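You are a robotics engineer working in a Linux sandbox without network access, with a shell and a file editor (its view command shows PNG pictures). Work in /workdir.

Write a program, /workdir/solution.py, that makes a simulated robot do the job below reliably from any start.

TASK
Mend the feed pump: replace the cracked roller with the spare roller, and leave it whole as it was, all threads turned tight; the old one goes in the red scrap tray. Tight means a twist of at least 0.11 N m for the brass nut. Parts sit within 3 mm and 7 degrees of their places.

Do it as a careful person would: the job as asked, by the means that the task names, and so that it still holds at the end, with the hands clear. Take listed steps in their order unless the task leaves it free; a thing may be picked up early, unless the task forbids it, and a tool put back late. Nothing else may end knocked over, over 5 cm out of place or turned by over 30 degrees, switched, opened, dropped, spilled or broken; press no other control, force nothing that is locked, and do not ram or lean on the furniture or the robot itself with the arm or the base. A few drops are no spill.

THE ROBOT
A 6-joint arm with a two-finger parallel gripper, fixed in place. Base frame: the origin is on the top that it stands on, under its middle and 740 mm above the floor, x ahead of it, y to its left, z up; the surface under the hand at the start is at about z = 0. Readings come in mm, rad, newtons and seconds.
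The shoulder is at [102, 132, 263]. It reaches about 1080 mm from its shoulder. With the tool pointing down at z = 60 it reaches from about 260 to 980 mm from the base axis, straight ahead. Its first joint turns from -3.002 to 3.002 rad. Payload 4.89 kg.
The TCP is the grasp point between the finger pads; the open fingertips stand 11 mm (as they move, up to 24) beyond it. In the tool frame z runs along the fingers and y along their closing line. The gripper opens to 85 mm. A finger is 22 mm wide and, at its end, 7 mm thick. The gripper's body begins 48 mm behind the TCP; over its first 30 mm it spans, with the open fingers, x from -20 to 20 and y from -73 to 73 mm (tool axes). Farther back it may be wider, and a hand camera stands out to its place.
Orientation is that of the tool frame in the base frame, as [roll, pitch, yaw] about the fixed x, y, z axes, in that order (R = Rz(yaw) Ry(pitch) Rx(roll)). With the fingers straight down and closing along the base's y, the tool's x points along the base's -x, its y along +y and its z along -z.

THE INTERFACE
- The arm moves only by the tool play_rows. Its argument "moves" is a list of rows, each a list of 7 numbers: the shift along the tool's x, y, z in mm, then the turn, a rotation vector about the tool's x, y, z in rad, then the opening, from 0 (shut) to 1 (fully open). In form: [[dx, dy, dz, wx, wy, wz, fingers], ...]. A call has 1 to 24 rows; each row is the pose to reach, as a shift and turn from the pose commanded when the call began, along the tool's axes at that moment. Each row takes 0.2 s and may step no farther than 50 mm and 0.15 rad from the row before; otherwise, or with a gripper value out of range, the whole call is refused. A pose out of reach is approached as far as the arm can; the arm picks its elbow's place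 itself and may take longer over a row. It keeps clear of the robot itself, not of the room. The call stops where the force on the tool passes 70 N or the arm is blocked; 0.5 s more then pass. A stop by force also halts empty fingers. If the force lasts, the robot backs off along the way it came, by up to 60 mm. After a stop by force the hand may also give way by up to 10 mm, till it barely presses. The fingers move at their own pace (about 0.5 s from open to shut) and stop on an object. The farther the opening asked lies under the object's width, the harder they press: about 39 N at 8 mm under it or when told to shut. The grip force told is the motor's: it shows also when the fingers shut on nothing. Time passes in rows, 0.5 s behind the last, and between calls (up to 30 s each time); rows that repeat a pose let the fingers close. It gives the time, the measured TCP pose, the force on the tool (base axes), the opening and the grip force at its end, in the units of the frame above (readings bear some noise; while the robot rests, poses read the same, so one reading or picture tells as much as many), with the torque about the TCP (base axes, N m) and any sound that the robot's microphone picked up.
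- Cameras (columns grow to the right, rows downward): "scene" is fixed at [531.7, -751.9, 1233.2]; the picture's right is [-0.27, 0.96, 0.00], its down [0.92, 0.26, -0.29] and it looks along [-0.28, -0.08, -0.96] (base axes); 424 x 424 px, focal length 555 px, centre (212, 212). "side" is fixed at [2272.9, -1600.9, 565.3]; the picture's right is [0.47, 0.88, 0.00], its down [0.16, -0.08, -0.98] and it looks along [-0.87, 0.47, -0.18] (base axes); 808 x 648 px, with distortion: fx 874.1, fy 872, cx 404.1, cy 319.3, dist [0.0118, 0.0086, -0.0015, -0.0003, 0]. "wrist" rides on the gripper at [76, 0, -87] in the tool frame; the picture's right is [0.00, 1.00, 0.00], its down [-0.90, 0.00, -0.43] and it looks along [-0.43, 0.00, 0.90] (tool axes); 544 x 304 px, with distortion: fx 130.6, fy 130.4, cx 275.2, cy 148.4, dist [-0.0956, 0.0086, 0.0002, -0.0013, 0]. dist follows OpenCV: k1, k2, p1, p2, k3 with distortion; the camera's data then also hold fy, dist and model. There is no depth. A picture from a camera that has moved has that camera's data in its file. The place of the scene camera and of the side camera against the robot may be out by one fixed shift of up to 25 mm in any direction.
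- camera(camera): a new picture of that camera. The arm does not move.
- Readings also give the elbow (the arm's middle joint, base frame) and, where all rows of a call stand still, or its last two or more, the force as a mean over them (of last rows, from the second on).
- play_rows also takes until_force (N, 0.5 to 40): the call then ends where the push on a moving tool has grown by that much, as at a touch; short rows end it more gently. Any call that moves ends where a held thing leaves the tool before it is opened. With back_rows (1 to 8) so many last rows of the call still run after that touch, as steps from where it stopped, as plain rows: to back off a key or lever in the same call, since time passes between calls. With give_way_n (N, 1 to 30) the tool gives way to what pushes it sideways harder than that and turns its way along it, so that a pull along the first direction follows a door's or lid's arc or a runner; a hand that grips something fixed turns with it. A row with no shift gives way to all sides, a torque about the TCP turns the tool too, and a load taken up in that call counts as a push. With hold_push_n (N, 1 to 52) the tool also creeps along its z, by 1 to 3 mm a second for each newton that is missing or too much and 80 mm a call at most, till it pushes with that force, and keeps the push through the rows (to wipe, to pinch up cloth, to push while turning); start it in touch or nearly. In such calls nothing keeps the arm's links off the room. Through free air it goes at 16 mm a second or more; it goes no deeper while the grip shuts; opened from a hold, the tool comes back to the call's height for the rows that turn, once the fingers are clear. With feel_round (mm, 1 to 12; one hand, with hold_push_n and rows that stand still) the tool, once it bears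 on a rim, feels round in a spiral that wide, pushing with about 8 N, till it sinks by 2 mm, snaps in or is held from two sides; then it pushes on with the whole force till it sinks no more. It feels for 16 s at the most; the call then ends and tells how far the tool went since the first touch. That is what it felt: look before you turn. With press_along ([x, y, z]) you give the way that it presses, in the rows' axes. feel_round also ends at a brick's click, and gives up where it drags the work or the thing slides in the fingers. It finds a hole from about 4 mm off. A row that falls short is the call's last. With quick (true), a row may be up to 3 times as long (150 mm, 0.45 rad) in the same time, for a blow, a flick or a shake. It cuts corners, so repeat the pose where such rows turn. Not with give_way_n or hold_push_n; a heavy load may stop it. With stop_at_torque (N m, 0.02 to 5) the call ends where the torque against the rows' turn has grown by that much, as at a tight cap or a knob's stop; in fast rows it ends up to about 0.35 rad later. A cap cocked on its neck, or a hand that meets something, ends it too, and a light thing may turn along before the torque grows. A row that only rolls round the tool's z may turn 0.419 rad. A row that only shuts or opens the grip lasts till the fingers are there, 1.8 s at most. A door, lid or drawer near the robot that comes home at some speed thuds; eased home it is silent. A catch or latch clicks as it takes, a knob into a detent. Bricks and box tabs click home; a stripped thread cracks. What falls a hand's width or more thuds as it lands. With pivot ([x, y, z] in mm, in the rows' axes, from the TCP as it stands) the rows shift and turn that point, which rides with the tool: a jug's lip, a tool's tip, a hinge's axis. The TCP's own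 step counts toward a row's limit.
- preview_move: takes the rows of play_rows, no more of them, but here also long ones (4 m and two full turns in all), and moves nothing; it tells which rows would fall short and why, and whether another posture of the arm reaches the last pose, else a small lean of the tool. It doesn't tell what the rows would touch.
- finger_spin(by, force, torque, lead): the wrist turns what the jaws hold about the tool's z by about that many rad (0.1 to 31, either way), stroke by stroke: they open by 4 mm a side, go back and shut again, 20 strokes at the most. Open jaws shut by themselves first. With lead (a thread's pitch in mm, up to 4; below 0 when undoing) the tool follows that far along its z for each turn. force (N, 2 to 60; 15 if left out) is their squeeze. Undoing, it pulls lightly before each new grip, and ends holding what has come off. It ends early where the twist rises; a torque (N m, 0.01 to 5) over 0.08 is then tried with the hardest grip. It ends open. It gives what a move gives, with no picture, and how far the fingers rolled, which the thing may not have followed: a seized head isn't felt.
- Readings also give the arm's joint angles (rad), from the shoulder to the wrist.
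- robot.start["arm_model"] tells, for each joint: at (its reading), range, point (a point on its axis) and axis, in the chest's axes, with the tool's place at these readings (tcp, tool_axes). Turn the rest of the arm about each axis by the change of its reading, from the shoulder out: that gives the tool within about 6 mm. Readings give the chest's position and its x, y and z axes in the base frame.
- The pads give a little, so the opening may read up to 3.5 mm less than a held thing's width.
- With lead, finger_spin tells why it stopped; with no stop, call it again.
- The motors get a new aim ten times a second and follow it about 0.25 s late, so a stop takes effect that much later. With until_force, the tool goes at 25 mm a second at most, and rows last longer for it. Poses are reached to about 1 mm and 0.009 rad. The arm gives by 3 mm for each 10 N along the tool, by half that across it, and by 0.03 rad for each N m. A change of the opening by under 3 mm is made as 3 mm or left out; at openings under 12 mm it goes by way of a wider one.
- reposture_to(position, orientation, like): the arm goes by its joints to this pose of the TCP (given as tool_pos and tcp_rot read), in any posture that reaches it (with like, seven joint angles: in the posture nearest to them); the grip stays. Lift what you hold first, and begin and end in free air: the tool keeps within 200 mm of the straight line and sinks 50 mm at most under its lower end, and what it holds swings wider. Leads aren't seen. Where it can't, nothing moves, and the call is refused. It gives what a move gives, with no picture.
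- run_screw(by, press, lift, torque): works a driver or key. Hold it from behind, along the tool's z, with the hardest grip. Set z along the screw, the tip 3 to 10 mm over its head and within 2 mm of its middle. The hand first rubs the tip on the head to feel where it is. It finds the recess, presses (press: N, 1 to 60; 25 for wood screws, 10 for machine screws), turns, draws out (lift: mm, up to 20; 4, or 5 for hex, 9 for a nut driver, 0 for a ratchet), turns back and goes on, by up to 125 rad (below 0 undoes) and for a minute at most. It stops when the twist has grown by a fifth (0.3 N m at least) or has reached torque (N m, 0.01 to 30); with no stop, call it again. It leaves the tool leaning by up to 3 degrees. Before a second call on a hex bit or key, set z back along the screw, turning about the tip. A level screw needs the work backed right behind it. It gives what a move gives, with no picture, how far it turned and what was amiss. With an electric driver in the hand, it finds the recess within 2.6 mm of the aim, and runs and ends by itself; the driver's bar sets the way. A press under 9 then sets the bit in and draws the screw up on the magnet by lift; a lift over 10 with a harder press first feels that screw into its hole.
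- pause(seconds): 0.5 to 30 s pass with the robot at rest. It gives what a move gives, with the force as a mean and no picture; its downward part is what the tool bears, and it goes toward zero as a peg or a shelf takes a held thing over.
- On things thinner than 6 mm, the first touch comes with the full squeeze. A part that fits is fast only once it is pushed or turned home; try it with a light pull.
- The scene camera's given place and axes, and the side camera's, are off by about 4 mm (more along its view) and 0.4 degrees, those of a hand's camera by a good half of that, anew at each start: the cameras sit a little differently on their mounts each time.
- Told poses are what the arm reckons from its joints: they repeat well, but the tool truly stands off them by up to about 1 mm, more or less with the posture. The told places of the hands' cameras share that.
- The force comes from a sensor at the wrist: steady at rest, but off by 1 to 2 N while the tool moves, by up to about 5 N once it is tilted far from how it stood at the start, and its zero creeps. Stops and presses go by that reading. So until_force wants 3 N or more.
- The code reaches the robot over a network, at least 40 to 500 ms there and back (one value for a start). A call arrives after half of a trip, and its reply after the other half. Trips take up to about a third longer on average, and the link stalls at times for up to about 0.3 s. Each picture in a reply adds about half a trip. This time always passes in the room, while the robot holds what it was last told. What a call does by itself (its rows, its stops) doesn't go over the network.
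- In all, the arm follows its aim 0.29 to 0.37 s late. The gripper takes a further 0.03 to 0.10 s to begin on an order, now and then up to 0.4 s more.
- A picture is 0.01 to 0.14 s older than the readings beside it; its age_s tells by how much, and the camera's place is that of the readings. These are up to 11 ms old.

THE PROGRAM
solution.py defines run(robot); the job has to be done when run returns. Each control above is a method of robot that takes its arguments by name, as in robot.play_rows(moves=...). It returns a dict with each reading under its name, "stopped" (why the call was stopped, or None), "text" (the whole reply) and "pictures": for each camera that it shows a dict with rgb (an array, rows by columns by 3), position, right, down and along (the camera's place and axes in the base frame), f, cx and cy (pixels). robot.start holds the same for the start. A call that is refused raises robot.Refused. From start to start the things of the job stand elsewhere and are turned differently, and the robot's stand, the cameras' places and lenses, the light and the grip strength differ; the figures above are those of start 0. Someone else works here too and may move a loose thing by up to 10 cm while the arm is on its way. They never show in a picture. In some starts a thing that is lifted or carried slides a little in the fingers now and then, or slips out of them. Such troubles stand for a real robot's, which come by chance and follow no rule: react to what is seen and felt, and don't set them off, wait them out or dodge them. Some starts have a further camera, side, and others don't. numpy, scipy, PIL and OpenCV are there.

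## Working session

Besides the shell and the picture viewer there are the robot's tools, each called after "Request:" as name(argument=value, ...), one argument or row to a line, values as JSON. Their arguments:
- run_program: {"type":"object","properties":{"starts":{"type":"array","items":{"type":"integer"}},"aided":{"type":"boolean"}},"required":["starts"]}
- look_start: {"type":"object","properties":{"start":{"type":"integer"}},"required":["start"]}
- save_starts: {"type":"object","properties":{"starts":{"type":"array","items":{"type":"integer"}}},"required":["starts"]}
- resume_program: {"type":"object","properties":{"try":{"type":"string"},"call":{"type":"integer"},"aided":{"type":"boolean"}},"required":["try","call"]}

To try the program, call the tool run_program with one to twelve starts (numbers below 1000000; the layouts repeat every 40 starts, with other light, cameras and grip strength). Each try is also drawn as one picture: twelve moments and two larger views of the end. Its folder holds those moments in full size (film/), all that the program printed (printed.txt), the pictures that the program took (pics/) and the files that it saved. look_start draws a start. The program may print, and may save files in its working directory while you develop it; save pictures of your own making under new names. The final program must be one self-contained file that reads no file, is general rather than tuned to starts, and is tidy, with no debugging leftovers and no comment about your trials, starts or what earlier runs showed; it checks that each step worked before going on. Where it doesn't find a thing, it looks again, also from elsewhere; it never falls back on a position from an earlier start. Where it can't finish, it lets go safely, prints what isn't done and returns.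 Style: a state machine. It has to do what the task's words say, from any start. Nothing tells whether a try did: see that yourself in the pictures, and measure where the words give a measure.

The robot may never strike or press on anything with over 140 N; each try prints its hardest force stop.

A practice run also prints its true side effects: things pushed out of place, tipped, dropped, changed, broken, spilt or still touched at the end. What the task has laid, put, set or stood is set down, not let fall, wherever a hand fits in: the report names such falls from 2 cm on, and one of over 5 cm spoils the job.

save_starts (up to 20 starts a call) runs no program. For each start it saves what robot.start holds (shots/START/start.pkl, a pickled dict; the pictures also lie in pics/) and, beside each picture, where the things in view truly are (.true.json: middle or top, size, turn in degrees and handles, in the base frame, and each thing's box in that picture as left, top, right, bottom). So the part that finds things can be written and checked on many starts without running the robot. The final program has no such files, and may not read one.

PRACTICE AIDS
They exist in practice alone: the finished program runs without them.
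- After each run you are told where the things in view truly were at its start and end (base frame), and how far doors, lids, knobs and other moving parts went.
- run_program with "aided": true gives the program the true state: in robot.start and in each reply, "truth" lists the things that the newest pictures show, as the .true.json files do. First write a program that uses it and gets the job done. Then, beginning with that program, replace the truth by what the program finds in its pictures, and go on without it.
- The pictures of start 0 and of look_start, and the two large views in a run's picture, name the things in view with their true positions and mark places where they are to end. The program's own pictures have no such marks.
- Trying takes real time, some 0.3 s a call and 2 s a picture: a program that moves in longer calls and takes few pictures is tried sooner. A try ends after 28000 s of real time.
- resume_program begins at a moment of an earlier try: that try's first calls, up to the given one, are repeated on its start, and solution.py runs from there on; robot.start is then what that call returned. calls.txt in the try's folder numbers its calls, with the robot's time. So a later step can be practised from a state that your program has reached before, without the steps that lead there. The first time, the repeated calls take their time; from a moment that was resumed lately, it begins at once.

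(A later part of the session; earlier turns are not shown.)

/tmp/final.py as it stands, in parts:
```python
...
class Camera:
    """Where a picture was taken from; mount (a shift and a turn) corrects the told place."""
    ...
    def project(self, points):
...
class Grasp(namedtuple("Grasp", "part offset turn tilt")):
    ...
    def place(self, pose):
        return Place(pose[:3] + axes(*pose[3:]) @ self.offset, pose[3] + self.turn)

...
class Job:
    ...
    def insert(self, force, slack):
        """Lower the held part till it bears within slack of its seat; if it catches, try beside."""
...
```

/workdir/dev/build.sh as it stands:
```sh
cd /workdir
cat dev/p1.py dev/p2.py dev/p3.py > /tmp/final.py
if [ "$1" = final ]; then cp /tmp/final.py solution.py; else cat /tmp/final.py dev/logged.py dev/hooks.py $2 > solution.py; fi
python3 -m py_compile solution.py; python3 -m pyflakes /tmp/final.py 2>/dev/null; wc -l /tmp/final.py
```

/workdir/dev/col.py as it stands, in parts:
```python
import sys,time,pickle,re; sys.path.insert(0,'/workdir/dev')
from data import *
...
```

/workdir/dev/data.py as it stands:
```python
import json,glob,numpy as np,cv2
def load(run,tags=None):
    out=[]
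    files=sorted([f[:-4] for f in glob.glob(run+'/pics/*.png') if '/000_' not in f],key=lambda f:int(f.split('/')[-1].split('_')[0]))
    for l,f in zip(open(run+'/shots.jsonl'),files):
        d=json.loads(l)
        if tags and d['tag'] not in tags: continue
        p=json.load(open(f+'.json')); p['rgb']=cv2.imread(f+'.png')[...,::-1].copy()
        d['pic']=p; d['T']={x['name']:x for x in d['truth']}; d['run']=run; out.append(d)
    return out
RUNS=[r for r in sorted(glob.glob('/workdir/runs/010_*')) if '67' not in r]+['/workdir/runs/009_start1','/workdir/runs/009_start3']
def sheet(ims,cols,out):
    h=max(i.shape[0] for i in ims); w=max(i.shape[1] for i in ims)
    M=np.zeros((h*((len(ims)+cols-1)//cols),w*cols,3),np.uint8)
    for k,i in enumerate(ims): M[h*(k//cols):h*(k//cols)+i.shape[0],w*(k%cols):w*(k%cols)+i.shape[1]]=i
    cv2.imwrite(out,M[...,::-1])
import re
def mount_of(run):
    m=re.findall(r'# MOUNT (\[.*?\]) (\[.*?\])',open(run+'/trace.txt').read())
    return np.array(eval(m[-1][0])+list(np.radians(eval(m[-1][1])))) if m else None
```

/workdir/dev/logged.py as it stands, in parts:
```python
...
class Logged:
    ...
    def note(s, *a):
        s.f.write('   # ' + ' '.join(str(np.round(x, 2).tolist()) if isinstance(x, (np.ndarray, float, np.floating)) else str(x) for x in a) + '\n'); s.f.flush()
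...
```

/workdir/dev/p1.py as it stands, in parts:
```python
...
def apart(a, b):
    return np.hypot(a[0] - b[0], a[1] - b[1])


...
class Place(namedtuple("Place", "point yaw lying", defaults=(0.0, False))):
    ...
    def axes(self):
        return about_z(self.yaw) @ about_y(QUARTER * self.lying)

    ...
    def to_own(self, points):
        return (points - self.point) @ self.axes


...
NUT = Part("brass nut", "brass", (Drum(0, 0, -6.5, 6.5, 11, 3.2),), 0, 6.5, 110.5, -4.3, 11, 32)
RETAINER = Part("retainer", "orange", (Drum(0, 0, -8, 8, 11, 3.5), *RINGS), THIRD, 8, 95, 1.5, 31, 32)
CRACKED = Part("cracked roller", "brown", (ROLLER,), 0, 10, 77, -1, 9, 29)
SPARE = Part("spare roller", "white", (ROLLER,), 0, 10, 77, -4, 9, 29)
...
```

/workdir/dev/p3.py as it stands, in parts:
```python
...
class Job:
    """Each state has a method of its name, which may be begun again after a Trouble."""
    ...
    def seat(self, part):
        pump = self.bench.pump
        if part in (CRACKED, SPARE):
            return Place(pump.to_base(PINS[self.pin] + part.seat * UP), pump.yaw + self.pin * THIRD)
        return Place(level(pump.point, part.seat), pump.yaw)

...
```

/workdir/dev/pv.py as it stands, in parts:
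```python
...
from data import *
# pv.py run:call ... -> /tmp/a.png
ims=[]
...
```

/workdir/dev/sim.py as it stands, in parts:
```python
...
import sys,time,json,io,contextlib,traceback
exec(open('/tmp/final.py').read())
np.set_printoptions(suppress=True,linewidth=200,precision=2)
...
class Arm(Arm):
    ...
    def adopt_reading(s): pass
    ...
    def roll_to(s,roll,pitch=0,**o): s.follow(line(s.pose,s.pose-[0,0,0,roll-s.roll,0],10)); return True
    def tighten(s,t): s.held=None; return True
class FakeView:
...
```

Request:
run_program(
  starts=[101,0,2,3,4,5,6,7,9,10,11,12],
  aided=true,
)

```text
start 101: the program ran to its end; ended at 314 s after 182 calls; force stops 0; side effects: none; picture: runs/017_start101/film.png
truly, at the start (base frame, mm): spare roller middle [122.0, -872.0, 10.0], turned -130.0 degrees; pump roller middle [235.0, -749.0, 77.0], turned 0.0 degrees; pump roller middle [195.0, -749.0, 77.0], turned 0.0 degrees; roller retainer middle [215.0, -766.0, 95.0], turned 0.0 degrees; brass nut middle [215.0, -760.0, 110.0], turned 0.0 degrees; pump cover middle [215.0, -760.0, 98.0], turned 0.0 degrees; cracked roller middle [215.0, -783.0, 77.0], turned 0.0 degrees; red scrap tray inside top [485.0, -765.0, 4.0], turned 0.0 degrees; head plate middle [515.0, -345.0, 16.0], turned 180.0 degrees; fermenter leaflet middle [380.0, -564.0, 133.0], turned 180.0 degrees; thumb nut middle [447.0, -200.0, 8.0], turned 180.0 degrees; fermenter vessel middle [205.0, -300.0, 68.0], turned -180.0 degrees; impeller middle [265.0, -172.0, 9.0], turned 180.0 degrees; rotor leaflet middle [746.0, -620.0, 133.0], turned 90.0 degrees
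truly, at the end (base frame, mm): spare roller middle [122.0, -872.0, 10.0], turned -130.0 degrees; pump roller middle [235.0, -748.0, 77.0], turned 0.0 degrees; pump roller middle [196.0, -748.0, 77.0], turned 0.0 degrees; roller retainer middle [216.0, -765.0, 95.0], turned 0.0 degrees; brass nut middle [215.0, -760.0, 110.0], turned 0.0 degrees; pump cover middle [-105.0, -821.0, 51.0], turned 73.0 degrees; cracked roller middle [215.0, -782.0, 77.0], turned 0.0 degrees; red scrap tray inside top [485.0, -765.0, 4.0], turned 0.0 degrees; pump leaflet middle [-79.0, -579.0, 133.0], turned -1.0 degrees; feed pump middle [215.0, -766.0, 57.0], turned 0.0 degrees
DROP out 33 -> [1.0, -0.0, 99.0] tilt 0 yaw -1 {'name': 'pump cover', 'centre': [215.0, -759.0, 99.0], 'size': [102.0, 102.0, 86.0], 'yaw': -1.0, 'tilt': 0, 'foot_top_z': [56.0, 142.0]}
Could not take the cover off: row 1 steps farther than a row can; nothing moved
DROP out 48 -> [1.0, -0.0, 99.0] tilt 0 yaw -8 {'name': 'pump cover', 'centre': [215.0, -759.0, 99.0], 'size': [102.0, 102.0, 86.0], 'yaw': -8.0, 'tilt': 0, 'foot_top_z': [56.0, 142.0]}
DROP out 87 -> [-208.0, 27.0, 43.0] tilt 0 yaw -43 {'name': 'pump cover', 'centre': [6.0, -731.0, 43.0], 'size': [102.0, 102.0, 86.0], 'yaw': -43.0, 'tilt': 0, 'foot_top_z': [0.0, 86.0]}
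DROP in 73 -> [-188.0, 1.0, 43.0] tilt 0 yaw -44 {'name': 'pump cover', 'centre': [26.0, -757.0, 43.0], 'size': [102.0, 102.0, 86.0], 'yaw': -44.0, 'tilt': 0, 'foot_top_z': [0.0, 86.0]}
DROP out 15 -> [2.0, -1.0, 99.0] tilt 0 yaw -47 {'name': 'pump cover', 'centre': [216.0, -760.0, 99.0], 'size': [102.0, 102.0, 86.0], 'yaw': -47.0, 'tilt': 0, 'foot_top_z': [56.0, 142.0]}
DROP in 51 -> [-319.0, -64.0, 51.0] tilt 90 yaw 73 {'name': 'pump cover', 'centre': [-105.0, -821.0, 51.0], 'size': [102.0, 102.0, 86.0], 'yaw': 73.0, 'tilt': 90, 'foot_top_z': [-17.0, 119.0]}

start 0: the program ran to its end; ended at 94 s after 53 calls; force stops 0; side effects: none; picture: runs/017_start0/film.png
truly, at the start (base frame, mm): spare roller middle [64.0, -834.0, 10.0], turned -148.0 degrees; roller retainer middle [215.0, -766.0, 95.0], turned 0.0 degrees; brass nut middle [215.0, -760.0, 110.0], turned 0.0 degrees; pump cover middle [215.0, -760.0, 98.0], turned 0.0 degrees; cracked roller middle [215.0, -783.0, 77.0], turned 0.0 degrees; red scrap tray inside top [485.0, -765.0, 4.0], turned 0.0 degrees; thumb nut middle [447.0, -200.0, 8.0], turned 180.0 degrees
truly, at the end (base frame, mm): spare roller middle [64.0, -834.0, 10.0], turned -148.0 degrees; pump roller middle [235.0, -749.0, 77.0], turned 0.0 degrees; pump roller middle [195.0, -748.0, 77.0], turned 0.0 degrees; roller retainer middle [215.0, -766.0, 95.0], turned 0.0 degrees; brass nut middle [215.0, -760.0, 110.0], turned 0.0 degrees; pump cover middle [-43.0, -696.0, 43.0], turned 131.0 degrees; cracked roller middle [215.0, -783.0, 77.0], turned 0.0 degrees; red scrap tray inside top [485.0, -765.0, 4.0], turned 0.0 degrees; feed pump middle [215.0, -766.0, 57.0], turned 0.0 degrees; pump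 leaflet middle [-70.0, -554.0, 133.0], turned 2.0 degrees; air sparger middle [76.0, -415.0, 71.0], turned 180.0 degrees; acidity probe middle [29.0, -414.0, 61.0], turned 180.0 degrees; oxygen probe middle [-19.0, -414.0, 61.0], turned 180.0 degrees; temperature probe middle [-67.0, -414.0, 61.0], turned 180.0 degrees
DROP out 107 -> [-255.0, 59.0, 43.0] tilt 156 yaw 131 {'name': 'pump cover', 'centre': [-43.0, -696.0, 43.0], 'size': [102.0, 102.0, 86.0], 'yaw': 131.0, 'tilt': 156, 'foot_top_z': [-25.0, 112.0]}

start 2: the program ran to its end; ended at 165 s after 113 calls; force stops 0; side effects: none; picture: runs/017_start2/film.png
truly, at the start (base frame, mm): spare roller middle [64.0, -795.0, 10.0], turned 118.0 degrees; pump roller middle [285.0, -698.0, 77.0], turned 0.0 degrees; pump roller middle [245.0, -698.0, 77.0], turned 0.0 degrees; roller retainer middle [265.0, -715.0, 95.0], turned 0.0 degrees; brass nut middle [265.0, -710.0, 110.0], turned 0.0 degrees; pump cover middle [265.0, -710.0, 98.0], turned 0.0 degrees; cracked roller middle [265.0, -733.0, 77.0], turned 0.0 degrees; red scrap tray inside top [535.0, -715.0, 4.0], turned 0.0 degrees; fermenter leaflet middle [430.0, -513.0, 133.0], turned 180.0 degrees; air sparger middle [126.0, -365.0, 71.0], turned 180.0 degrees; fermenter vessel middle [255.0, -250.0, 68.0], turned -180.0 degrees; harvest tube middle [103.0, -316.0, 63.0], turned -180.0 degrees; head plate middle [565.0, -295.0, 16.0], turned 180.0 degrees; acidity probe middle [79.0, -364.0, 61.0], turned 180.0 degrees; stirrer shaft middle [55.0, -316.0, 72.0], turned -180.0 degrees; feed pump middle [265.0, -716.0, 57.0], turned 0.0 degrees
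truly, at the end (base frame, mm): spare roller middle [-22.0, -880.0, 10.0], turned 108.0 degrees; pump roller middle [285.0, -698.0, 77.0], turned 0.0 degrees; pump roller middle [245.0, -698.0, 77.0], turned 0.0 degrees; roller retainer middle [265.0, -715.0, 95.0], turned 0.0 degrees; brass nut middle [265.0, -710.0, 110.0], turned 0.0 degrees; pump cover middle [44.0, -739.0, 43.0], turned -117.0 degrees; cracked roller middle [265.0, -733.0, 77.0], turned 0.0 degrees; red scrap tray inside top [535.0, -715.0, 4.0], turned 0.0 degrees; feed pump middle [265.0, -716.0, 57.0], turned 0.0 degrees; pump leaflet middle [-28.0, -534.0, 133.0], turned 0.0 degrees
DROP out 37 -> [2.0, -4.0, 99.0] tilt 0 yaw 1 {'name': 'pump cover', 'centre': [265.0, -710.0, 99.0], 'size': [102.0, 102.0, 86.0], 'yaw': 1.0, 'tilt': 0, 'foot_top_z': [56.0, 142.0]}
DROP out 17 -> [2.0, -4.0, 99.0] tilt 0 yaw 1 {'name': 'pump cover', 'centre': [265.0, -710.0, 99.0], 'size': [102.0, 102.0, 86.0], 'yaw': 1.0, 'tilt': 0, 'foot_top_z': [56.0, 142.0]}
DROP out 40 -> [2.0, -4.0, 99.0] tilt 0 yaw 1 {'name': 'pump cover', 'centre': [265.0, -710.0, 99.0], 'size': [102.0, 102.0, 86.0], 'yaw': 1.0, 'tilt': 0, 'foot_top_z': [56.0, 142.0]}
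DROP out 103 -> [-219.0, -33.0, 43.0] tilt 180 yaw -117 {'name': 'pump cover', 'centre': [44.0, -739.0, 43.0], 'size': [102.0, 102.0, 86.0], 'yaw': -117.0, 'tilt': 180, 'foot_top_z': [0.0, 86.0]}

start 3: the program ran to its end; ended at 114 s after 76 calls; force stops 0; side effects: none; picture: runs/017_start3/film.png
truly, at the start (base frame, mm): spare roller middle [805.0, -43.0, 10.0], turned 43.0 degrees; pump roller middle [748.0, 185.0, 77.0], turned 90.0 degrees; pump roller middle [748.0, 145.0, 77.0], turned 90.0 degrees; roller retainer middle [766.0, 165.0, 95.0], turned 90.0 degrees; brass nut middle [760.0, 165.0, 110.0], turned 90.0 degrees; pump cover middle [760.0, 165.0, 98.0], turned 90.0 degrees; cracked roller middle [783.0, 165.0, 77.0], turned 90.0 degrees; red scrap tray inside top [765.0, 435.0, 4.0], turned 90.0 degrees; head plate middle [345.0, 465.0, 16.0], turned -90.0 degrees; thumb nut middle [200.0, 397.0, 8.0], turned -90.0 degrees; fermenter leaflet middle [564.0, 330.0, 133.0], turned -90.0 degrees; fermenter vessel middle [300.0, 155.0, 68.0], turned -90.0 degrees; impeller middle [172.0, 215.0, 9.0], turned -90.0 degrees
truly, at the end (base frame, mm): spare roller middle [811.0, -115.0, 10.0], turned -39.0 degrees; pump roller middle [749.0, 185.0, 77.0], turned 90.0 degrees; pump roller middle [748.0, 146.0, 77.0], turned 90.0 degrees; roller retainer middle [765.0, 166.0, 95.0], turned 90.0 degrees; brass nut middle [760.0, 165.0, 110.0], turned 90.0 degrees; pump cover middle [778.0, 131.0, 122.0], turned -90.0 degrees; cracked roller middle [783.0, 166.0, 77.0], turned 89.0 degrees; red scrap tray inside top [765.0, 435.0, 4.0], turned 90.0 degrees; feed pump middle [766.0, 165.0, 57.0], turned 90.0 degrees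; scrap tray middle [765.0, 435.0, 11.0], turned 90.0 degrees; fermenter leaflet middle [564.0, 330.0, 133.0], turned -90.0 degrees
DROP in 112 -> [-219.0, 14.0, 43.0] tilt 0 yaw 164 {'name': 'pump cover', 'centre': [748.0, -58.0, 43.0], 'size': [102.0, 102.0, 86.0], 'yaw': -106.0, 'tilt': 0, 'foot_top_z': [0.0, 86.0]}
DROP out 74 -> [-30.0, -17.0, 122.0] tilt 15 yaw 180 {'name': 'pump cover', 'centre': [778.0, 131.0, 122.0], 'size': [102.0, 102.0, 86.0], 'yaw': -90.0, 'tilt': 15, 'foot_top_z': [63.0, 182.0]}

start 4: the program ran to its end; ended at 66 s after 46 calls; force stops 0; side effects: none; picture: runs/017_start4/film.png
truly, at the start (base frame, mm): spare roller middle [903.0, 107.0, 10.0], turned -76.0 degrees; pump roller middle [749.0, 185.0, 77.0], turned 90.0 degrees; pump roller middle [749.0, 145.0, 77.0], turned 90.0 degrees; roller retainer middle [766.0, 165.0, 95.0], turned 90.0 degrees; brass nut middle [760.0, 165.0, 110.0], turned 90.0 degrees; pump cover middle [760.0, 165.0, 98.0], turned 90.0 degrees; cracked roller middle [783.0, 165.0, 77.0], turned 90.0 degrees; red scrap tray inside top [765.0, 435.0, 4.0], turned 90.0 degrees; fermenter leaflet middle [564.0, 330.0, 133.0], turned -90.0 degrees; air sparger middle [415.0, 26.0, 71.0], turned -90.0 degrees; feed pump middle [766.0, 165.0, 57.0], turned 90.0 degrees; harvest tube middle [366.0, 3.0, 63.0], turned -90.0 degrees; acidity probe middle [414.0, -21.0, 61.0], turned -90.0 degrees; fermenter vessel middle [300.0, 155.0, 68.0], turned -90.0 degrees; oxygen probe middle [414.0, -69.0, 61.0], turned -90.0 degrees; stirrer shaft middle [366.0, -45.0, 72.0], turned -90.0 degrees
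truly, at the end (base frame, mm): spare roller middle [903.0, 107.0, 10.0], turned -76.0 degrees; pump roller middle [748.0, 185.0, 77.0], turned 90.0 degrees; pump roller middle [748.0, 145.0, 77.0], turned 90.0 degrees; roller retainer middle [766.0, 165.0, 95.0], turned 90.0 degrees; brass nut middle [760.0, 165.0, 110.0], turned 90.0 degrees; pump cover middle [1071.0, -311.0, 51.0], turned -62.0 degrees; cracked roller middle [783.0, 165.0, 77.0], turned 90.0 degrees; red scrap tray inside top [765.0, 435.0, 4.0], turned 90.0 degrees; feed pump middle [766.0, 165.0, 57.0], turned 90.0 degrees; fermenter leaflet middle [564.0, 330.0, 133.0], turned -90.0 degrees; pump leaflet middle [634.0, -135.0, 133.0], turned 87.0 degrees; scrap tray middle [765.0, 435.0, 11.0], turned 90.0 degrees
DROP in 25 -> [-472.0, -314.0, 51.0] tilt 90 yaw -152 {'name': 'pump cover', 'centre': [1071.0, -311.0, 51.0], 'size': [102.0, 102.0, 86.0], 'yaw': -62.0, 'tilt': 90, 'foot_top_z': [-8.0, 109.0]}

start 5: the program ran to its end; ended at 173 s after 127 calls; force stops 0; side effects: none; picture: runs/017_start5/film.png
truly, at the start (base frame, mm): spare roller middle [100.0, -885.0, 10.0], turned 31.0 degrees; pump roller middle [185.0, -749.0, 77.0], turned 0.0 degrees; roller retainer middle [165.0, -766.0, 95.0], turned 0.0 degrees; brass nut middle [165.0, -760.0, 110.0], turned 0.0 degrees; pump cover middle [165.0, -760.0, 98.0], turned 0.0 degrees; cracked roller middle [165.0, -783.0, 77.0], turned 0.0 degrees; red scrap tray inside top [435.0, -765.0, 4.0], turned 0.0 degrees; thumb nut middle [397.0, -200.0, 8.0], turned 180.0 degrees
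truly, at the end (base frame, mm): spare roller middle [100.0, -885.0, 10.0], turned 31.0 degrees; pump roller middle [185.0, -748.0, 77.0], turned 0.0 degrees; roller retainer middle [165.0, -765.0, 95.0], turned 0.0 degrees; brass nut middle [165.0, -759.0, 110.0], turned 0.0 degrees; pump cover middle [-307.0, -706.0, 43.0], turned -23.0 degrees; cracked roller middle [165.0, -782.0, 77.0], turned 0.0 degrees; red scrap tray inside top [435.0, -765.0, 4.0], turned 0.0 degrees; feed pump middle [165.0, -765.0, 57.0], turned 0.0 degrees; fermenter leaflet middle [330.0, -564.0, 133.0], turned 180.0 degrees; pump leaflet middle [-114.0, -558.0, 133.0], turned -2.0 degrees; scrap tray middle [435.0, -765.0, 11.0], turned 0.0 degrees; air sparger middle [26.0, -415.0, 71.0], turned 180.0 degrees; acidity probe middle [-21.0, -414.0, 61.0], turned 180.0 degrees; harvest tube middle [3.0, -366.0, 63.0], turned -180.0 degrees; oxygen probe middle [-69.0, -414.0, 61.0], turned 180.0 degrees
DROP in 81 -> [-238.0, -1.0, 43.0] tilt 0 yaw -1 {'name': 'pump cover', 'centre': [-73.0, -757.0, 43.0], 'size': [102.0, 102.0, 86.0], 'yaw': -1.0, 'tilt': 0, 'foot_top_z': [0.0, 86.0]}
DROP in 48 -> [-472.0, 48.0, 43.0] tilt 0 yaw -23 {'name': 'pump cover', 'centre': [-307.0, -706.0, 43.0], 'size': [102.0, 102.0, 86.0], 'yaw': -23.0, 'tilt': 0, 'foot_top_z': [0.0, 86.0]}
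Could not take the cover off: the cover is no longer where it was seen
Could not take the cover off: the cover is no longer where it was seen
Could not take the cover off: the cover is no longer where it was seen
Could not take the cover off: the cover is no longer where it was seen
Could not take the cover off: the cover is no longer where it was seen
Not done: take the cover off; unscrew the brass nut; lift the retainer off; put the cracked roller in the scrap tray; fit the spare roller; put the retainer back; screw the brass nut on tight; press the cover home; take the hand clear

start 6: the program ran to its end; ended at 162 s after 100 calls; force stops 0; side effects: none; picture: runs/017_start6/film.png
truly, at the start (base frame, mm): spare roller middle [527.0, -645.0, 10.0], turned -78.0 degrees; pump roller middle [625.0, -434.0, 77.0], turned 45.0 degrees; pump roller middle [596.0, -462.0, 77.0], turned 45.0 degrees; roller retainer middle [623.0, -460.0, 95.0], turned 45.0 degrees; brass nut middle [619.0, -456.0, 110.0], turned 45.0 degrees; pump cover middle [619.0, -456.0, 98.0], turned 45.0 degrees; cracked roller middle [635.0, -472.0, 77.0], turned 45.0 degrees; red scrap tray inside top [813.0, -269.0, 4.0], turned 45.0 degrees; fermenter leaflet middle [597.0, -201.0, 133.0], turned -135.0 degrees; air sparger middle [277.0, -311.0, 71.0], turned -135.0 degrees; fermenter vessel middle [286.0, -138.0, 68.0], turned -135.0 degrees; harvest tube middle [225.0, -292.0, 63.0], turned -135.0 degrees; acidity probe middle [242.0, -343.0, 61.0], turned -135.0 degrees; head plate middle [537.0, 49.0, 16.0], turned -135.0 degrees; impeller middle [238.0, -5.0, 9.0], turned -135.0 degrees; stirrer shaft middle [192.0, -326.0, 72.0], turned -135.0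 degrees
truly, at the end (base frame, mm): spare roller middle [527.0, -645.0, 10.0], turned -78.0 degrees; pump roller middle [625.0, -434.0, 77.0], turned 45.0 degrees; pump roller middle [597.0, -462.0, 77.0], turned 45.0 degrees; roller retainer middle [623.0, -460.0, 95.0], turned 45.0 degrees; brass nut middle [619.0, -456.0, 110.0], turned 45.0 degrees; pump cover middle [603.0, -492.0, 123.0], turned 59.0 degrees; cracked roller middle [635.0, -472.0, 77.0], turned 45.0 degrees; red scrap tray inside top [813.0, -269.0, 4.0], turned 45.0 degrees; feed pump middle [623.0, -460.0, 57.0], turned 45.0 degrees; scrap tray middle [813.0, -269.0, 11.0], turned 45.0 degrees; fermenter leaflet middle [597.0, -201.0, 133.0], turned -135.0 degrees
Could not take the cover off: row 1 steps farther than a row can; nothing moved
Could not take the cover off: row 1 steps farther than a row can; nothing moved
DROP out 77 -> [-34.0, -13.0, 123.0] tilt 15 yaw 15 {'name': 'pump cover', 'centre': [603.0, -492.0, 123.0], 'size': [102.0, 102.0, 86.0], 'yaw': 59.0, 'tilt': 15, 'foot_top_z': [63.0, 183.0]}

start 7: the program ran to its end; ended at 108 s after 79 calls; force stops 0; side effects: none; picture: runs/017_start7/film.png
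truly, at the start (base frame, mm): spare roller middle [47.0, -860.0, 10.0], turned -165.0 degrees; pump roller middle [185.0, -749.0, 77.0], turned 0.0 degrees; pump roller middle [145.0, -749.0, 77.0], turned 0.0 degrees; roller retainer middle [165.0, -766.0, 95.0], turned 0.0 degrees; brass nut middle [165.0, -760.0, 110.0], turned 0.0 degrees; pump cover middle [165.0, -760.0, 98.0], turned 0.0 degrees; cracked roller middle [165.0, -783.0, 77.0], turned 0.0 degrees; red scrap tray inside top [435.0, -765.0, 4.0], turned 0.0 degrees; air sparger middle [26.0, -415.0, 71.0], turned 180.0 degrees; acidity probe middle [-21.0, -414.0, 61.0], turned 180.0 degrees; harvest tube middle [3.0, -366.0, 63.0], turned -180.0 degrees; pump leaflet middle [-117.0, -572.0, 133.0], turned -4.0 degrees; oxygen probe middle [-69.0, -414.0, 61.0], turned 180.0 degrees; stirrer shaft middle [-45.0, -366.0, 72.0], turned -180.0 degrees; temperature probe middle [-117.0, -414.0, 61.0], turned 180.0 degrees; exhaust condenser middle [-93.0, -366.0, 54.0], turned -180.0 degrees
truly, at the end (base frame, mm): spare roller middle [47.0, -860.0, 10.0], turned -165.0 degrees; pump roller middle [185.0, -748.0, 77.0], turned 0.0 degrees; pump roller middle [145.0, -748.0, 77.0], turned 0.0 degrees; roller retainer middle [165.0, -765.0, 95.0], turned 0.0 degrees; brass nut middle [165.0, -760.0, 110.0], turned 0.0 degrees; pump cover middle [-56.0, -731.0, 43.0], turned -172.0 degrees; cracked roller middle [165.0, -783.0, 77.0], turned 0.0 degrees; red scrap tray inside top [435.0, -765.0, 4.0], turned 0.0 degrees; feed pump middle [165.0, -766.0, 57.0], turned 0.0 degrees; pump leaflet middle [-117.0, -572.0, 133.0], turned -4.0 degrees; air sparger middle [26.0, -415.0, 71.0], turned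 180.0 degrees
Could not take the cover off: row 1 steps farther than a row can; nothing moved
DROP in 47 -> [-219.0, 22.0, 43.0] tilt 180 yaw -172 {'name': 'pump cover', 'centre': [-56.0, -731.0, 43.0], 'size': [102.0, 102.0, 86.0], 'yaw': -172.0, 'tilt': 180, 'foot_top_z': [0.0, 86.0]}

start 9: the program ran to its end; ended at 71 s after 52 calls; force stops 0; side effects: none; picture: runs/017_start9/film.png
truly, at the start (base frame, mm): spare roller middle [116.0, -835.0, 10.0], turned 58.0 degrees; pump roller middle [235.0, -749.0, 77.0], turned 0.0 degrees; pump roller middle [195.0, -749.0, 77.0], turned 0.0 degrees; roller retainer middle [215.0, -766.0, 95.0], turned 0.0 degrees; brass nut middle [215.0, -760.0, 110.0], turned 0.0 degrees; pump cover middle [215.0, -760.0, 98.0], turned 0.0 degrees; cracked roller middle [215.0, -783.0, 77.0], turned 0.0 degrees; red scrap tray inside top [485.0, -765.0, 4.0], turned 0.0 degrees; fermenter leaflet middle [380.0, -564.0, 133.0], turned 180.0 degrees; head plate middle [515.0, -345.0, 16.0], turned 180.0 degrees; fermenter vessel middle [205.0, -300.0, 68.0], turned -180.0 degrees; air sparger middle [76.0, -415.0, 71.0], turned 180.0 degrees; thumb nut middle [447.0, -200.0, 8.0], turned 180.0 degrees; harvest tube middle [53.0, -366.0, 63.0], turned -180.0 degrees; feed pump middle [215.0, -766.0, 57.0], turned 0.0 degrees; scrap tray middle [485.0, -765.0, 11.0], turned 0.0 degrees
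truly, at the end (base frame, mm): spare roller middle [116.0, -835.0, 10.0], turned 58.0 degrees; pump roller middle [235.0, -749.0, 77.0], turned 0.0 degrees; pump roller middle [195.0, -748.0, 77.0], turned 0.0 degrees; roller retainer middle [215.0, -766.0, 95.0], turned 0.0 degrees; brass nut middle [215.0, -760.0, 110.0], turned 0.0 degrees; pump cover middle [-114.0, -805.0, 43.0], turned -155.0 degrees; cracked roller middle [215.0, -783.0, 77.0], turned 0.0 degrees; red scrap tray inside top [485.0, -765.0, 4.0], turned 0.0 degrees; pump leaflet middle [-65.0, -577.0, 133.0], turned 1.0 degrees; feed pump middle [215.0, -766.0, 57.0], turned 0.0 degrees
DROP out 103 -> [-327.0, -48.0, 43.0] tilt 180 yaw -155 {'name': 'pump cover', 'centre': [-114.0, -805.0, 43.0], 'size': [102.0, 102.0, 86.0], 'yaw': -155.0, 'tilt': 180, 'foot_top_z': [0.0, 86.0]}

start 10: the program ran to its end; ended at 81 s after 52 calls; force stops 0; side effects: none; picture: runs/017_start10/film.png
truly, at the start (base frame, mm): spare roller middle [505.0, -660.0, 10.0], turned 170.0 degrees; pump roller middle [589.0, -469.0, 77.0], turned 45.0 degrees; pump roller middle [561.0, -497.0, 77.0], turned 45.0 degrees; roller retainer middle [587.0, -496.0, 95.0], turned 45.0 degrees; brass nut middle [583.0, -492.0, 110.0], turned 45.0 degrees; pump cover middle [583.0, -492.0, 98.0], turned 45.0 degrees; cracked roller middle [600.0, -508.0, 77.0], turned 45.0 degrees; red scrap tray inside top [778.0, -304.0, 4.0], turned 45.0 degrees; air sparger middle [241.0, -346.0, 71.0], turned -135.0 degrees; harvest tube middle [190.0, -327.0, 63.0], turned -135.0 degrees; acidity probe middle [207.0, -378.0, 61.0], turned -135.0 degrees; oxygen probe middle [173.0, -412.0, 61.0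], turned -135.0 degrees; stirrer shaft middle [156.0, -361.0, 72.0], turned -135.0 degrees; temperature probe middle [139.0, -446.0, 61.0], turned -135.0 degrees; exhaust condenser middle [122.0, -395.0, 54.0], turned -135.0 degrees; probe holder middle [173.0, -378.0, 18.0], turned -135.0 degrees
truly, at the end (base frame, mm): spare roller middle [505.0, -660.0, 10.0], turned 170.0 degrees; pump roller middle [589.0, -470.0, 77.0], turned 44.0 degrees; pump roller middle [561.0, -498.0, 77.0], turned 45.0 degrees; roller retainer middle [587.0, -496.0, 95.0], turned 45.0 degrees; brass nut middle [583.0, -492.0, 110.0], turned 45.0 degrees; pump cover middle [562.0, -507.0, 112.0], turned 47.0 degrees; cracked roller middle [599.0, -508.0, 77.0], turned 45.0 degrees; red scrap tray inside top [778.0, -304.0, 4.0], turned 45.0 degrees; feed pump middle [588.0, -496.0, 57.0], turned 45.0 degrees; scrap tray middle [778.0, -304.0, 11.0], turned 45.0 degrees; fermenter leaflet middle [561.0, -236.0, 133.0], turned -135.0 degrees; pump leaflet middle [272.0, -608.0, 133.0], turned 45.0 degrees
DROP out 72 -> [-23.0, -1.0, 112.0] tilt 19 yaw 2 {'name': 'pump cover', 'centre': [562.0, -507.0, 112.0], 'size': [102.0, 102.0, 86.0], 'yaw': 47.0, 'tilt': 19, 'foot_top_z': [51.0, 174.0]}

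start 11: the program ran to its end; ended at 76 s after 53 calls; force stops 0; side effects: none; picture: runs/017_start11/film.png
truly, at the start (base frame, mm): spare roller middle [100.0, -896.0, 10.0], turned 149.0 degrees; pump roller middle [185.0, -749.0, 77.0], turned 0.0 degrees; pump roller middle [145.0, -749.0, 77.0], turned 0.0 degrees; roller retainer middle [165.0, -766.0, 95.0], turned 0.0 degrees; brass nut middle [165.0, -760.0, 110.0], turned 0.0 degrees; pump cover middle [165.0, -760.0, 98.0], turned 0.0 degrees; cracked roller middle [165.0, -783.0, 77.0], turned 0.0 degrees; red scrap tray inside top [435.0, -765.0, 4.0], turned 0.0 degrees; pump leaflet middle [-137.0, -593.0, 133.0], turned 3.0 degrees
truly, at the end (base frame, mm): spare roller middle [100.0, -896.0, 10.0], turned 149.0 degrees; pump roller middle [185.0, -749.0, 77.0], turned 0.0 degrees; pump roller middle [146.0, -748.0, 77.0], turned 0.0 degrees; roller retainer middle [166.0, -765.0, 95.0], turned 0.0 degrees; brass nut middle [165.0, -760.0, 110.0], turned 0.0 degrees; pump cover middle [133.0, -759.0, 113.0], turned 1.0 degrees; cracked roller middle [165.0, -783.0, 77.0], turned 0.0 degrees; red scrap tray inside top [435.0, -765.0, 4.0], turned 0.0 degrees; feed pump middle [165.0, -766.0, 57.0], turned 0.0 degrees; scrap tray middle [435.0, -765.0, 11.0], turned 0.0 degrees; fermenter leaflet middle [330.0, -564.0, 133.0], turned 180.0 degrees; pump leaflet middle [-137.0, -593.0, 133.0], turned 3.0 degrees
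DROP out 72 -> [-26.0, -3.0, 113.0] tilt 21 yaw 1 {'name': 'pump cover', 'centre': [133.0, -759.0, 113.0], 'size': [102.0, 102.0, 86.0], 'yaw': 1.0, 'tilt': 21, 'foot_top_z': [51.0, 175.0]}

start 12: the program ran to its end; ended at 82 s after 52 calls; force stops 0; side effects: none; picture: runs/017_start12/film.png
truly, at the start (base frame, mm): spare roller middle [527.0, -608.0, 10.0], turned 114.0 degrees; pump roller middle [660.0, -399.0, 77.0], turned 45.0 degrees; pump roller middle [632.0, -427.0, 77.0], turned 45.0 degrees; roller retainer middle [658.0, -425.0, 95.0], turned 45.0 degrees; brass nut middle [654.0, -421.0, 110.0], turned 45.0 degrees; pump cover middle [654.0, -421.0, 98.0], turned 45.0 degrees; cracked roller middle [670.0, -437.0, 77.0], turned 45.0 degrees; red scrap tray inside top [849.0, -233.0, 4.0], turned 45.0 degrees; air sparger middle [312.0, -275.0, 71.0], turned -135.0 degrees; harvest tube middle [261.0, -257.0, 63.0], turned -135.0 degrees; acidity probe middle [278.0, -308.0, 61.0], turned -135.0 degrees; oxygen probe middle [244.0, -342.0, 61.0], turned -135.0 degrees; stirrer shaft middle [227.0, -291.0, 72.0], turned -135.0 degrees; fermenter leaflet middle [632.0, -165.0, 133.0], turned -135.0 degrees; temperature probe middle [210.0, -375.0, 61.0], turned -135.0 degrees; pump leaflet middle [325.0, -510.0, 133.0], turned 42.0 degrees
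truly, at the end (base frame, mm): spare roller middle [527.0, -608.0, 10.0], turned 114.0 degrees; pump roller middle [660.0, -399.0, 77.0], turned 45.0 degrees; pump roller middle [632.0, -427.0, 77.0], turned 45.0 degrees; roller retainer middle [658.0, -425.0, 95.0], turned 45.0 degrees; brass nut middle [654.0, -421.0, 110.0], turned 45.0 degrees; pump cover middle [568.0, -506.0, 51.0], turned -51.0 degrees; cracked roller middle [670.0, -437.0, 77.0], turned 45.0 degrees; red scrap tray inside top [849.0, -233.0, 4.0], turned 45.0 degrees; feed pump middle [658.0, -425.0, 57.0], turned 45.0 degrees; pump leaflet middle [325.0, -510.0, 133.0], turned 42.0 degrees; scrap tray middle [849.0, -233.0, 11.0], turned 45.0 degrees; fermenter leaflet middle [632.0, -165.0, 133.0], turned -135.0 degrees
DROP in 30 -> [-119.0, 5.0, 51.0] tilt 90 yaw -97 {'name': 'pump cover', 'centre': [568.0, -506.0, 51.0], 'size': [102.0, 102.0, 86.0], 'yaw': -51.0, 'tilt': 90, 'foot_top_z': [-8.0, 110.0]}
```

```bash
cd /workdir; sed -i 's/    def tighten(s,t): s.held=None; return True/    def tighten(s,t): s.held=None; s.aim_at(raised(s.pose,-6)); return True/' dev/sim.py; python3 - <<'E'
import sys; sys.path.insert(0,'/workdir/dev')
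from data import *
exec(open('/tmp/final.py').read())
ims=[]
for s in (101,12,0,2,7,9,3,11):
    r=f'runs/017_start{s}'; D=load(r); m=mount_of(r)
    for d in (D[-4],D[-3]):
        c=np.array(d['T']['pump cover']['centre'],float) if 'pump cover' in d['T'] else c
        u,v=Camera(d['pic'],m).project(c); h=45 if d is D[-4] else 70
        im=cv2.getRectSubPix(d['pic']['rgb'],(2*h,2*h),(float(u),float(v))); im=cv2.resize(im,(260,260),interpolation=cv2.INTER_CUBIC); cv2.putText(im,str(s),(5,15),0,0.5,(255,0,0),1); ims.append(im)
sheet(ims,4,'/tmp/a.png')
E
```

```text
(no output)
```

View /tmp/a.png

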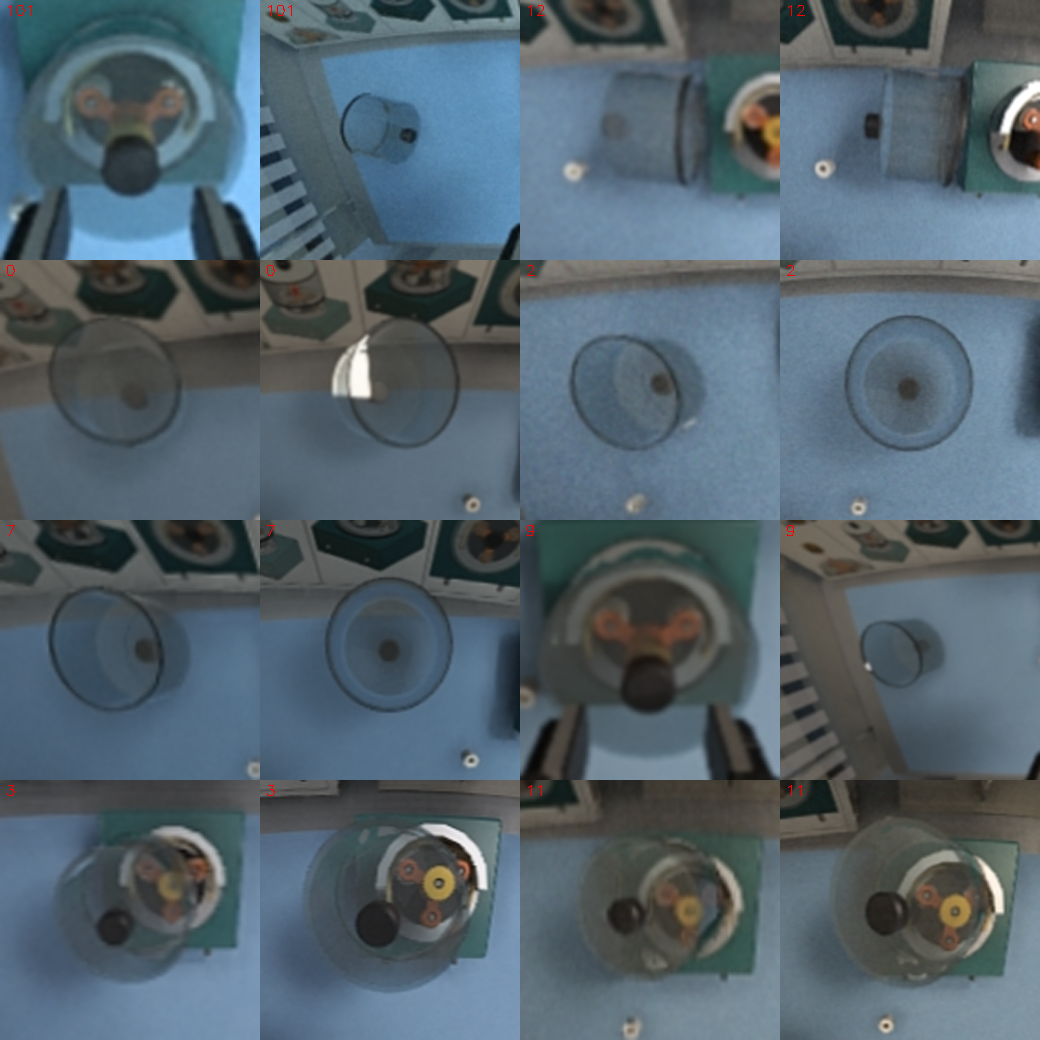

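```bash
cd /workdir; cat > dev/drop.py <<'E'

# forced drops, in the high part of a carry
import pickle as _pickle
_rng = np.random.default_rng()
_D = dict(job=None, count={}, total=0)
P_ROW, PER_PART, ONLY = 0.3, 3, (NUT, RETAINER, CRACKED, SPARE)
Job.TRIES = 9
_init = Job.__init__
def _new_init(self, robot): _init(self, robot); _D['job'] = self
Job.__init__ = _new_init
_follow = Arm.follow
def _dropping(self, poses, **options):
    job = _D['job']; g = job.grasp
    import sys
    names = []; f = sys._getframe(1)
    while f: names.append(f.f_code.co_name); f = f.f_back
    if g is not None and not self.opening and not options and 'travel' in names and 'take' not in names and g.part in ONLY and _D['count'].get(g.part.name, 0) < PER_PART:
        before = self.pose
        for k, p in enumerate(poses[:20]):
            q = g.place(p).point; step = np.linalg.norm((p - before)[:3]); before = p
            if q[2] - g.part.rest > 50 and apart(q, job.seat(g.part).point) > 8 and _rng.random() < P_ROW * step / 40:
                _D['count'][g.part.name] = _D['count'].get(g.part.name, 0) + 1; origin, tool = self.aim
                ps = (poses + poses[-1:] * 3)[:k + 3]
                rows = [[*map(float, [*(p[:3] - origin) @ tool, *Rotation.from_matrix(tool.T @ axes(*p[3:])).as_rotvec()]), 0.0 if i < k + (k > 0 and _rng.random() < .5) else (self.width + 4) / 85] for i, p in enumerate(ps)]
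                self.reading = self.robot.play_rows(moves=rows); self.adopt_reading()
                self.reading = self.robot.play_rows(moves=[[0] * 7] * 2)
                self.robot.note('DROP', g.part.name.replace(' ', '_'), job.bench.frame.to_own(q).round())
                return 'the held thing left the tool'
    return _follow(self, poses, **options)
Arm.follow = _dropping
E
cat >> dev/hooks.py <<'E'

_recover = Job.recover
def _saving_recover(self):
    b = self.bench
    if b:
        import sys
        f = sys._getframe(1)
        P = lambda p: [np.asarray(p.point).tolist(), float(p.yaw), float(p[2])]
        _json.dump(dict(time=self.robot.last['time_s'], step=f.f_locals.get('step'), mount=self.mount.tolist(), tint=self.mat_tint.tolist(), pin=int(self.pin),
                        doubt=self.in_doubt and self.in_doubt.name, frame=P(b.frame), pump=P(b.pump), tray=None if b.tray is None else b.tray.tolist(), foot=float(b.card_foot),
                        fitted=[p.name for p in b.fitted], loose={p.name: P(q) for p, q in b.loose.items()}, opening=self.arm.opening), open(f'state_{self.robot.n}.json', 'w'))
    _recover(self)
Job.recover = _saving_recover
E
sh dev/build.sh dev dev/drop.py;  python3 dev/sim.py 'range(0,40,4)' 0.3 | tail -5; head -5 runs/015_start103/calls.txt | cut -c1-200
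```

```text
1224 /tmp/final.py
0/0 ok  5s [350, 216, 479, 204, 204] cov,-300,-40 bra,-80,-120 ret,40,-120 cra,260,-19 MOVED,ret,119,-173 Gret,0.8,-0.5 ret,-160,-40 Gret,1.0,0 ARM 1 ('fit_retainer/fetch/fetch/take/lower', [115, -169, 36], 0.8, -0.5) HAND 14  
1 1.4 s play_rows
2 1.6 s camera
3 3.0 s play_rows
4 6.1 s play_rows
5 6.4 s camera
```

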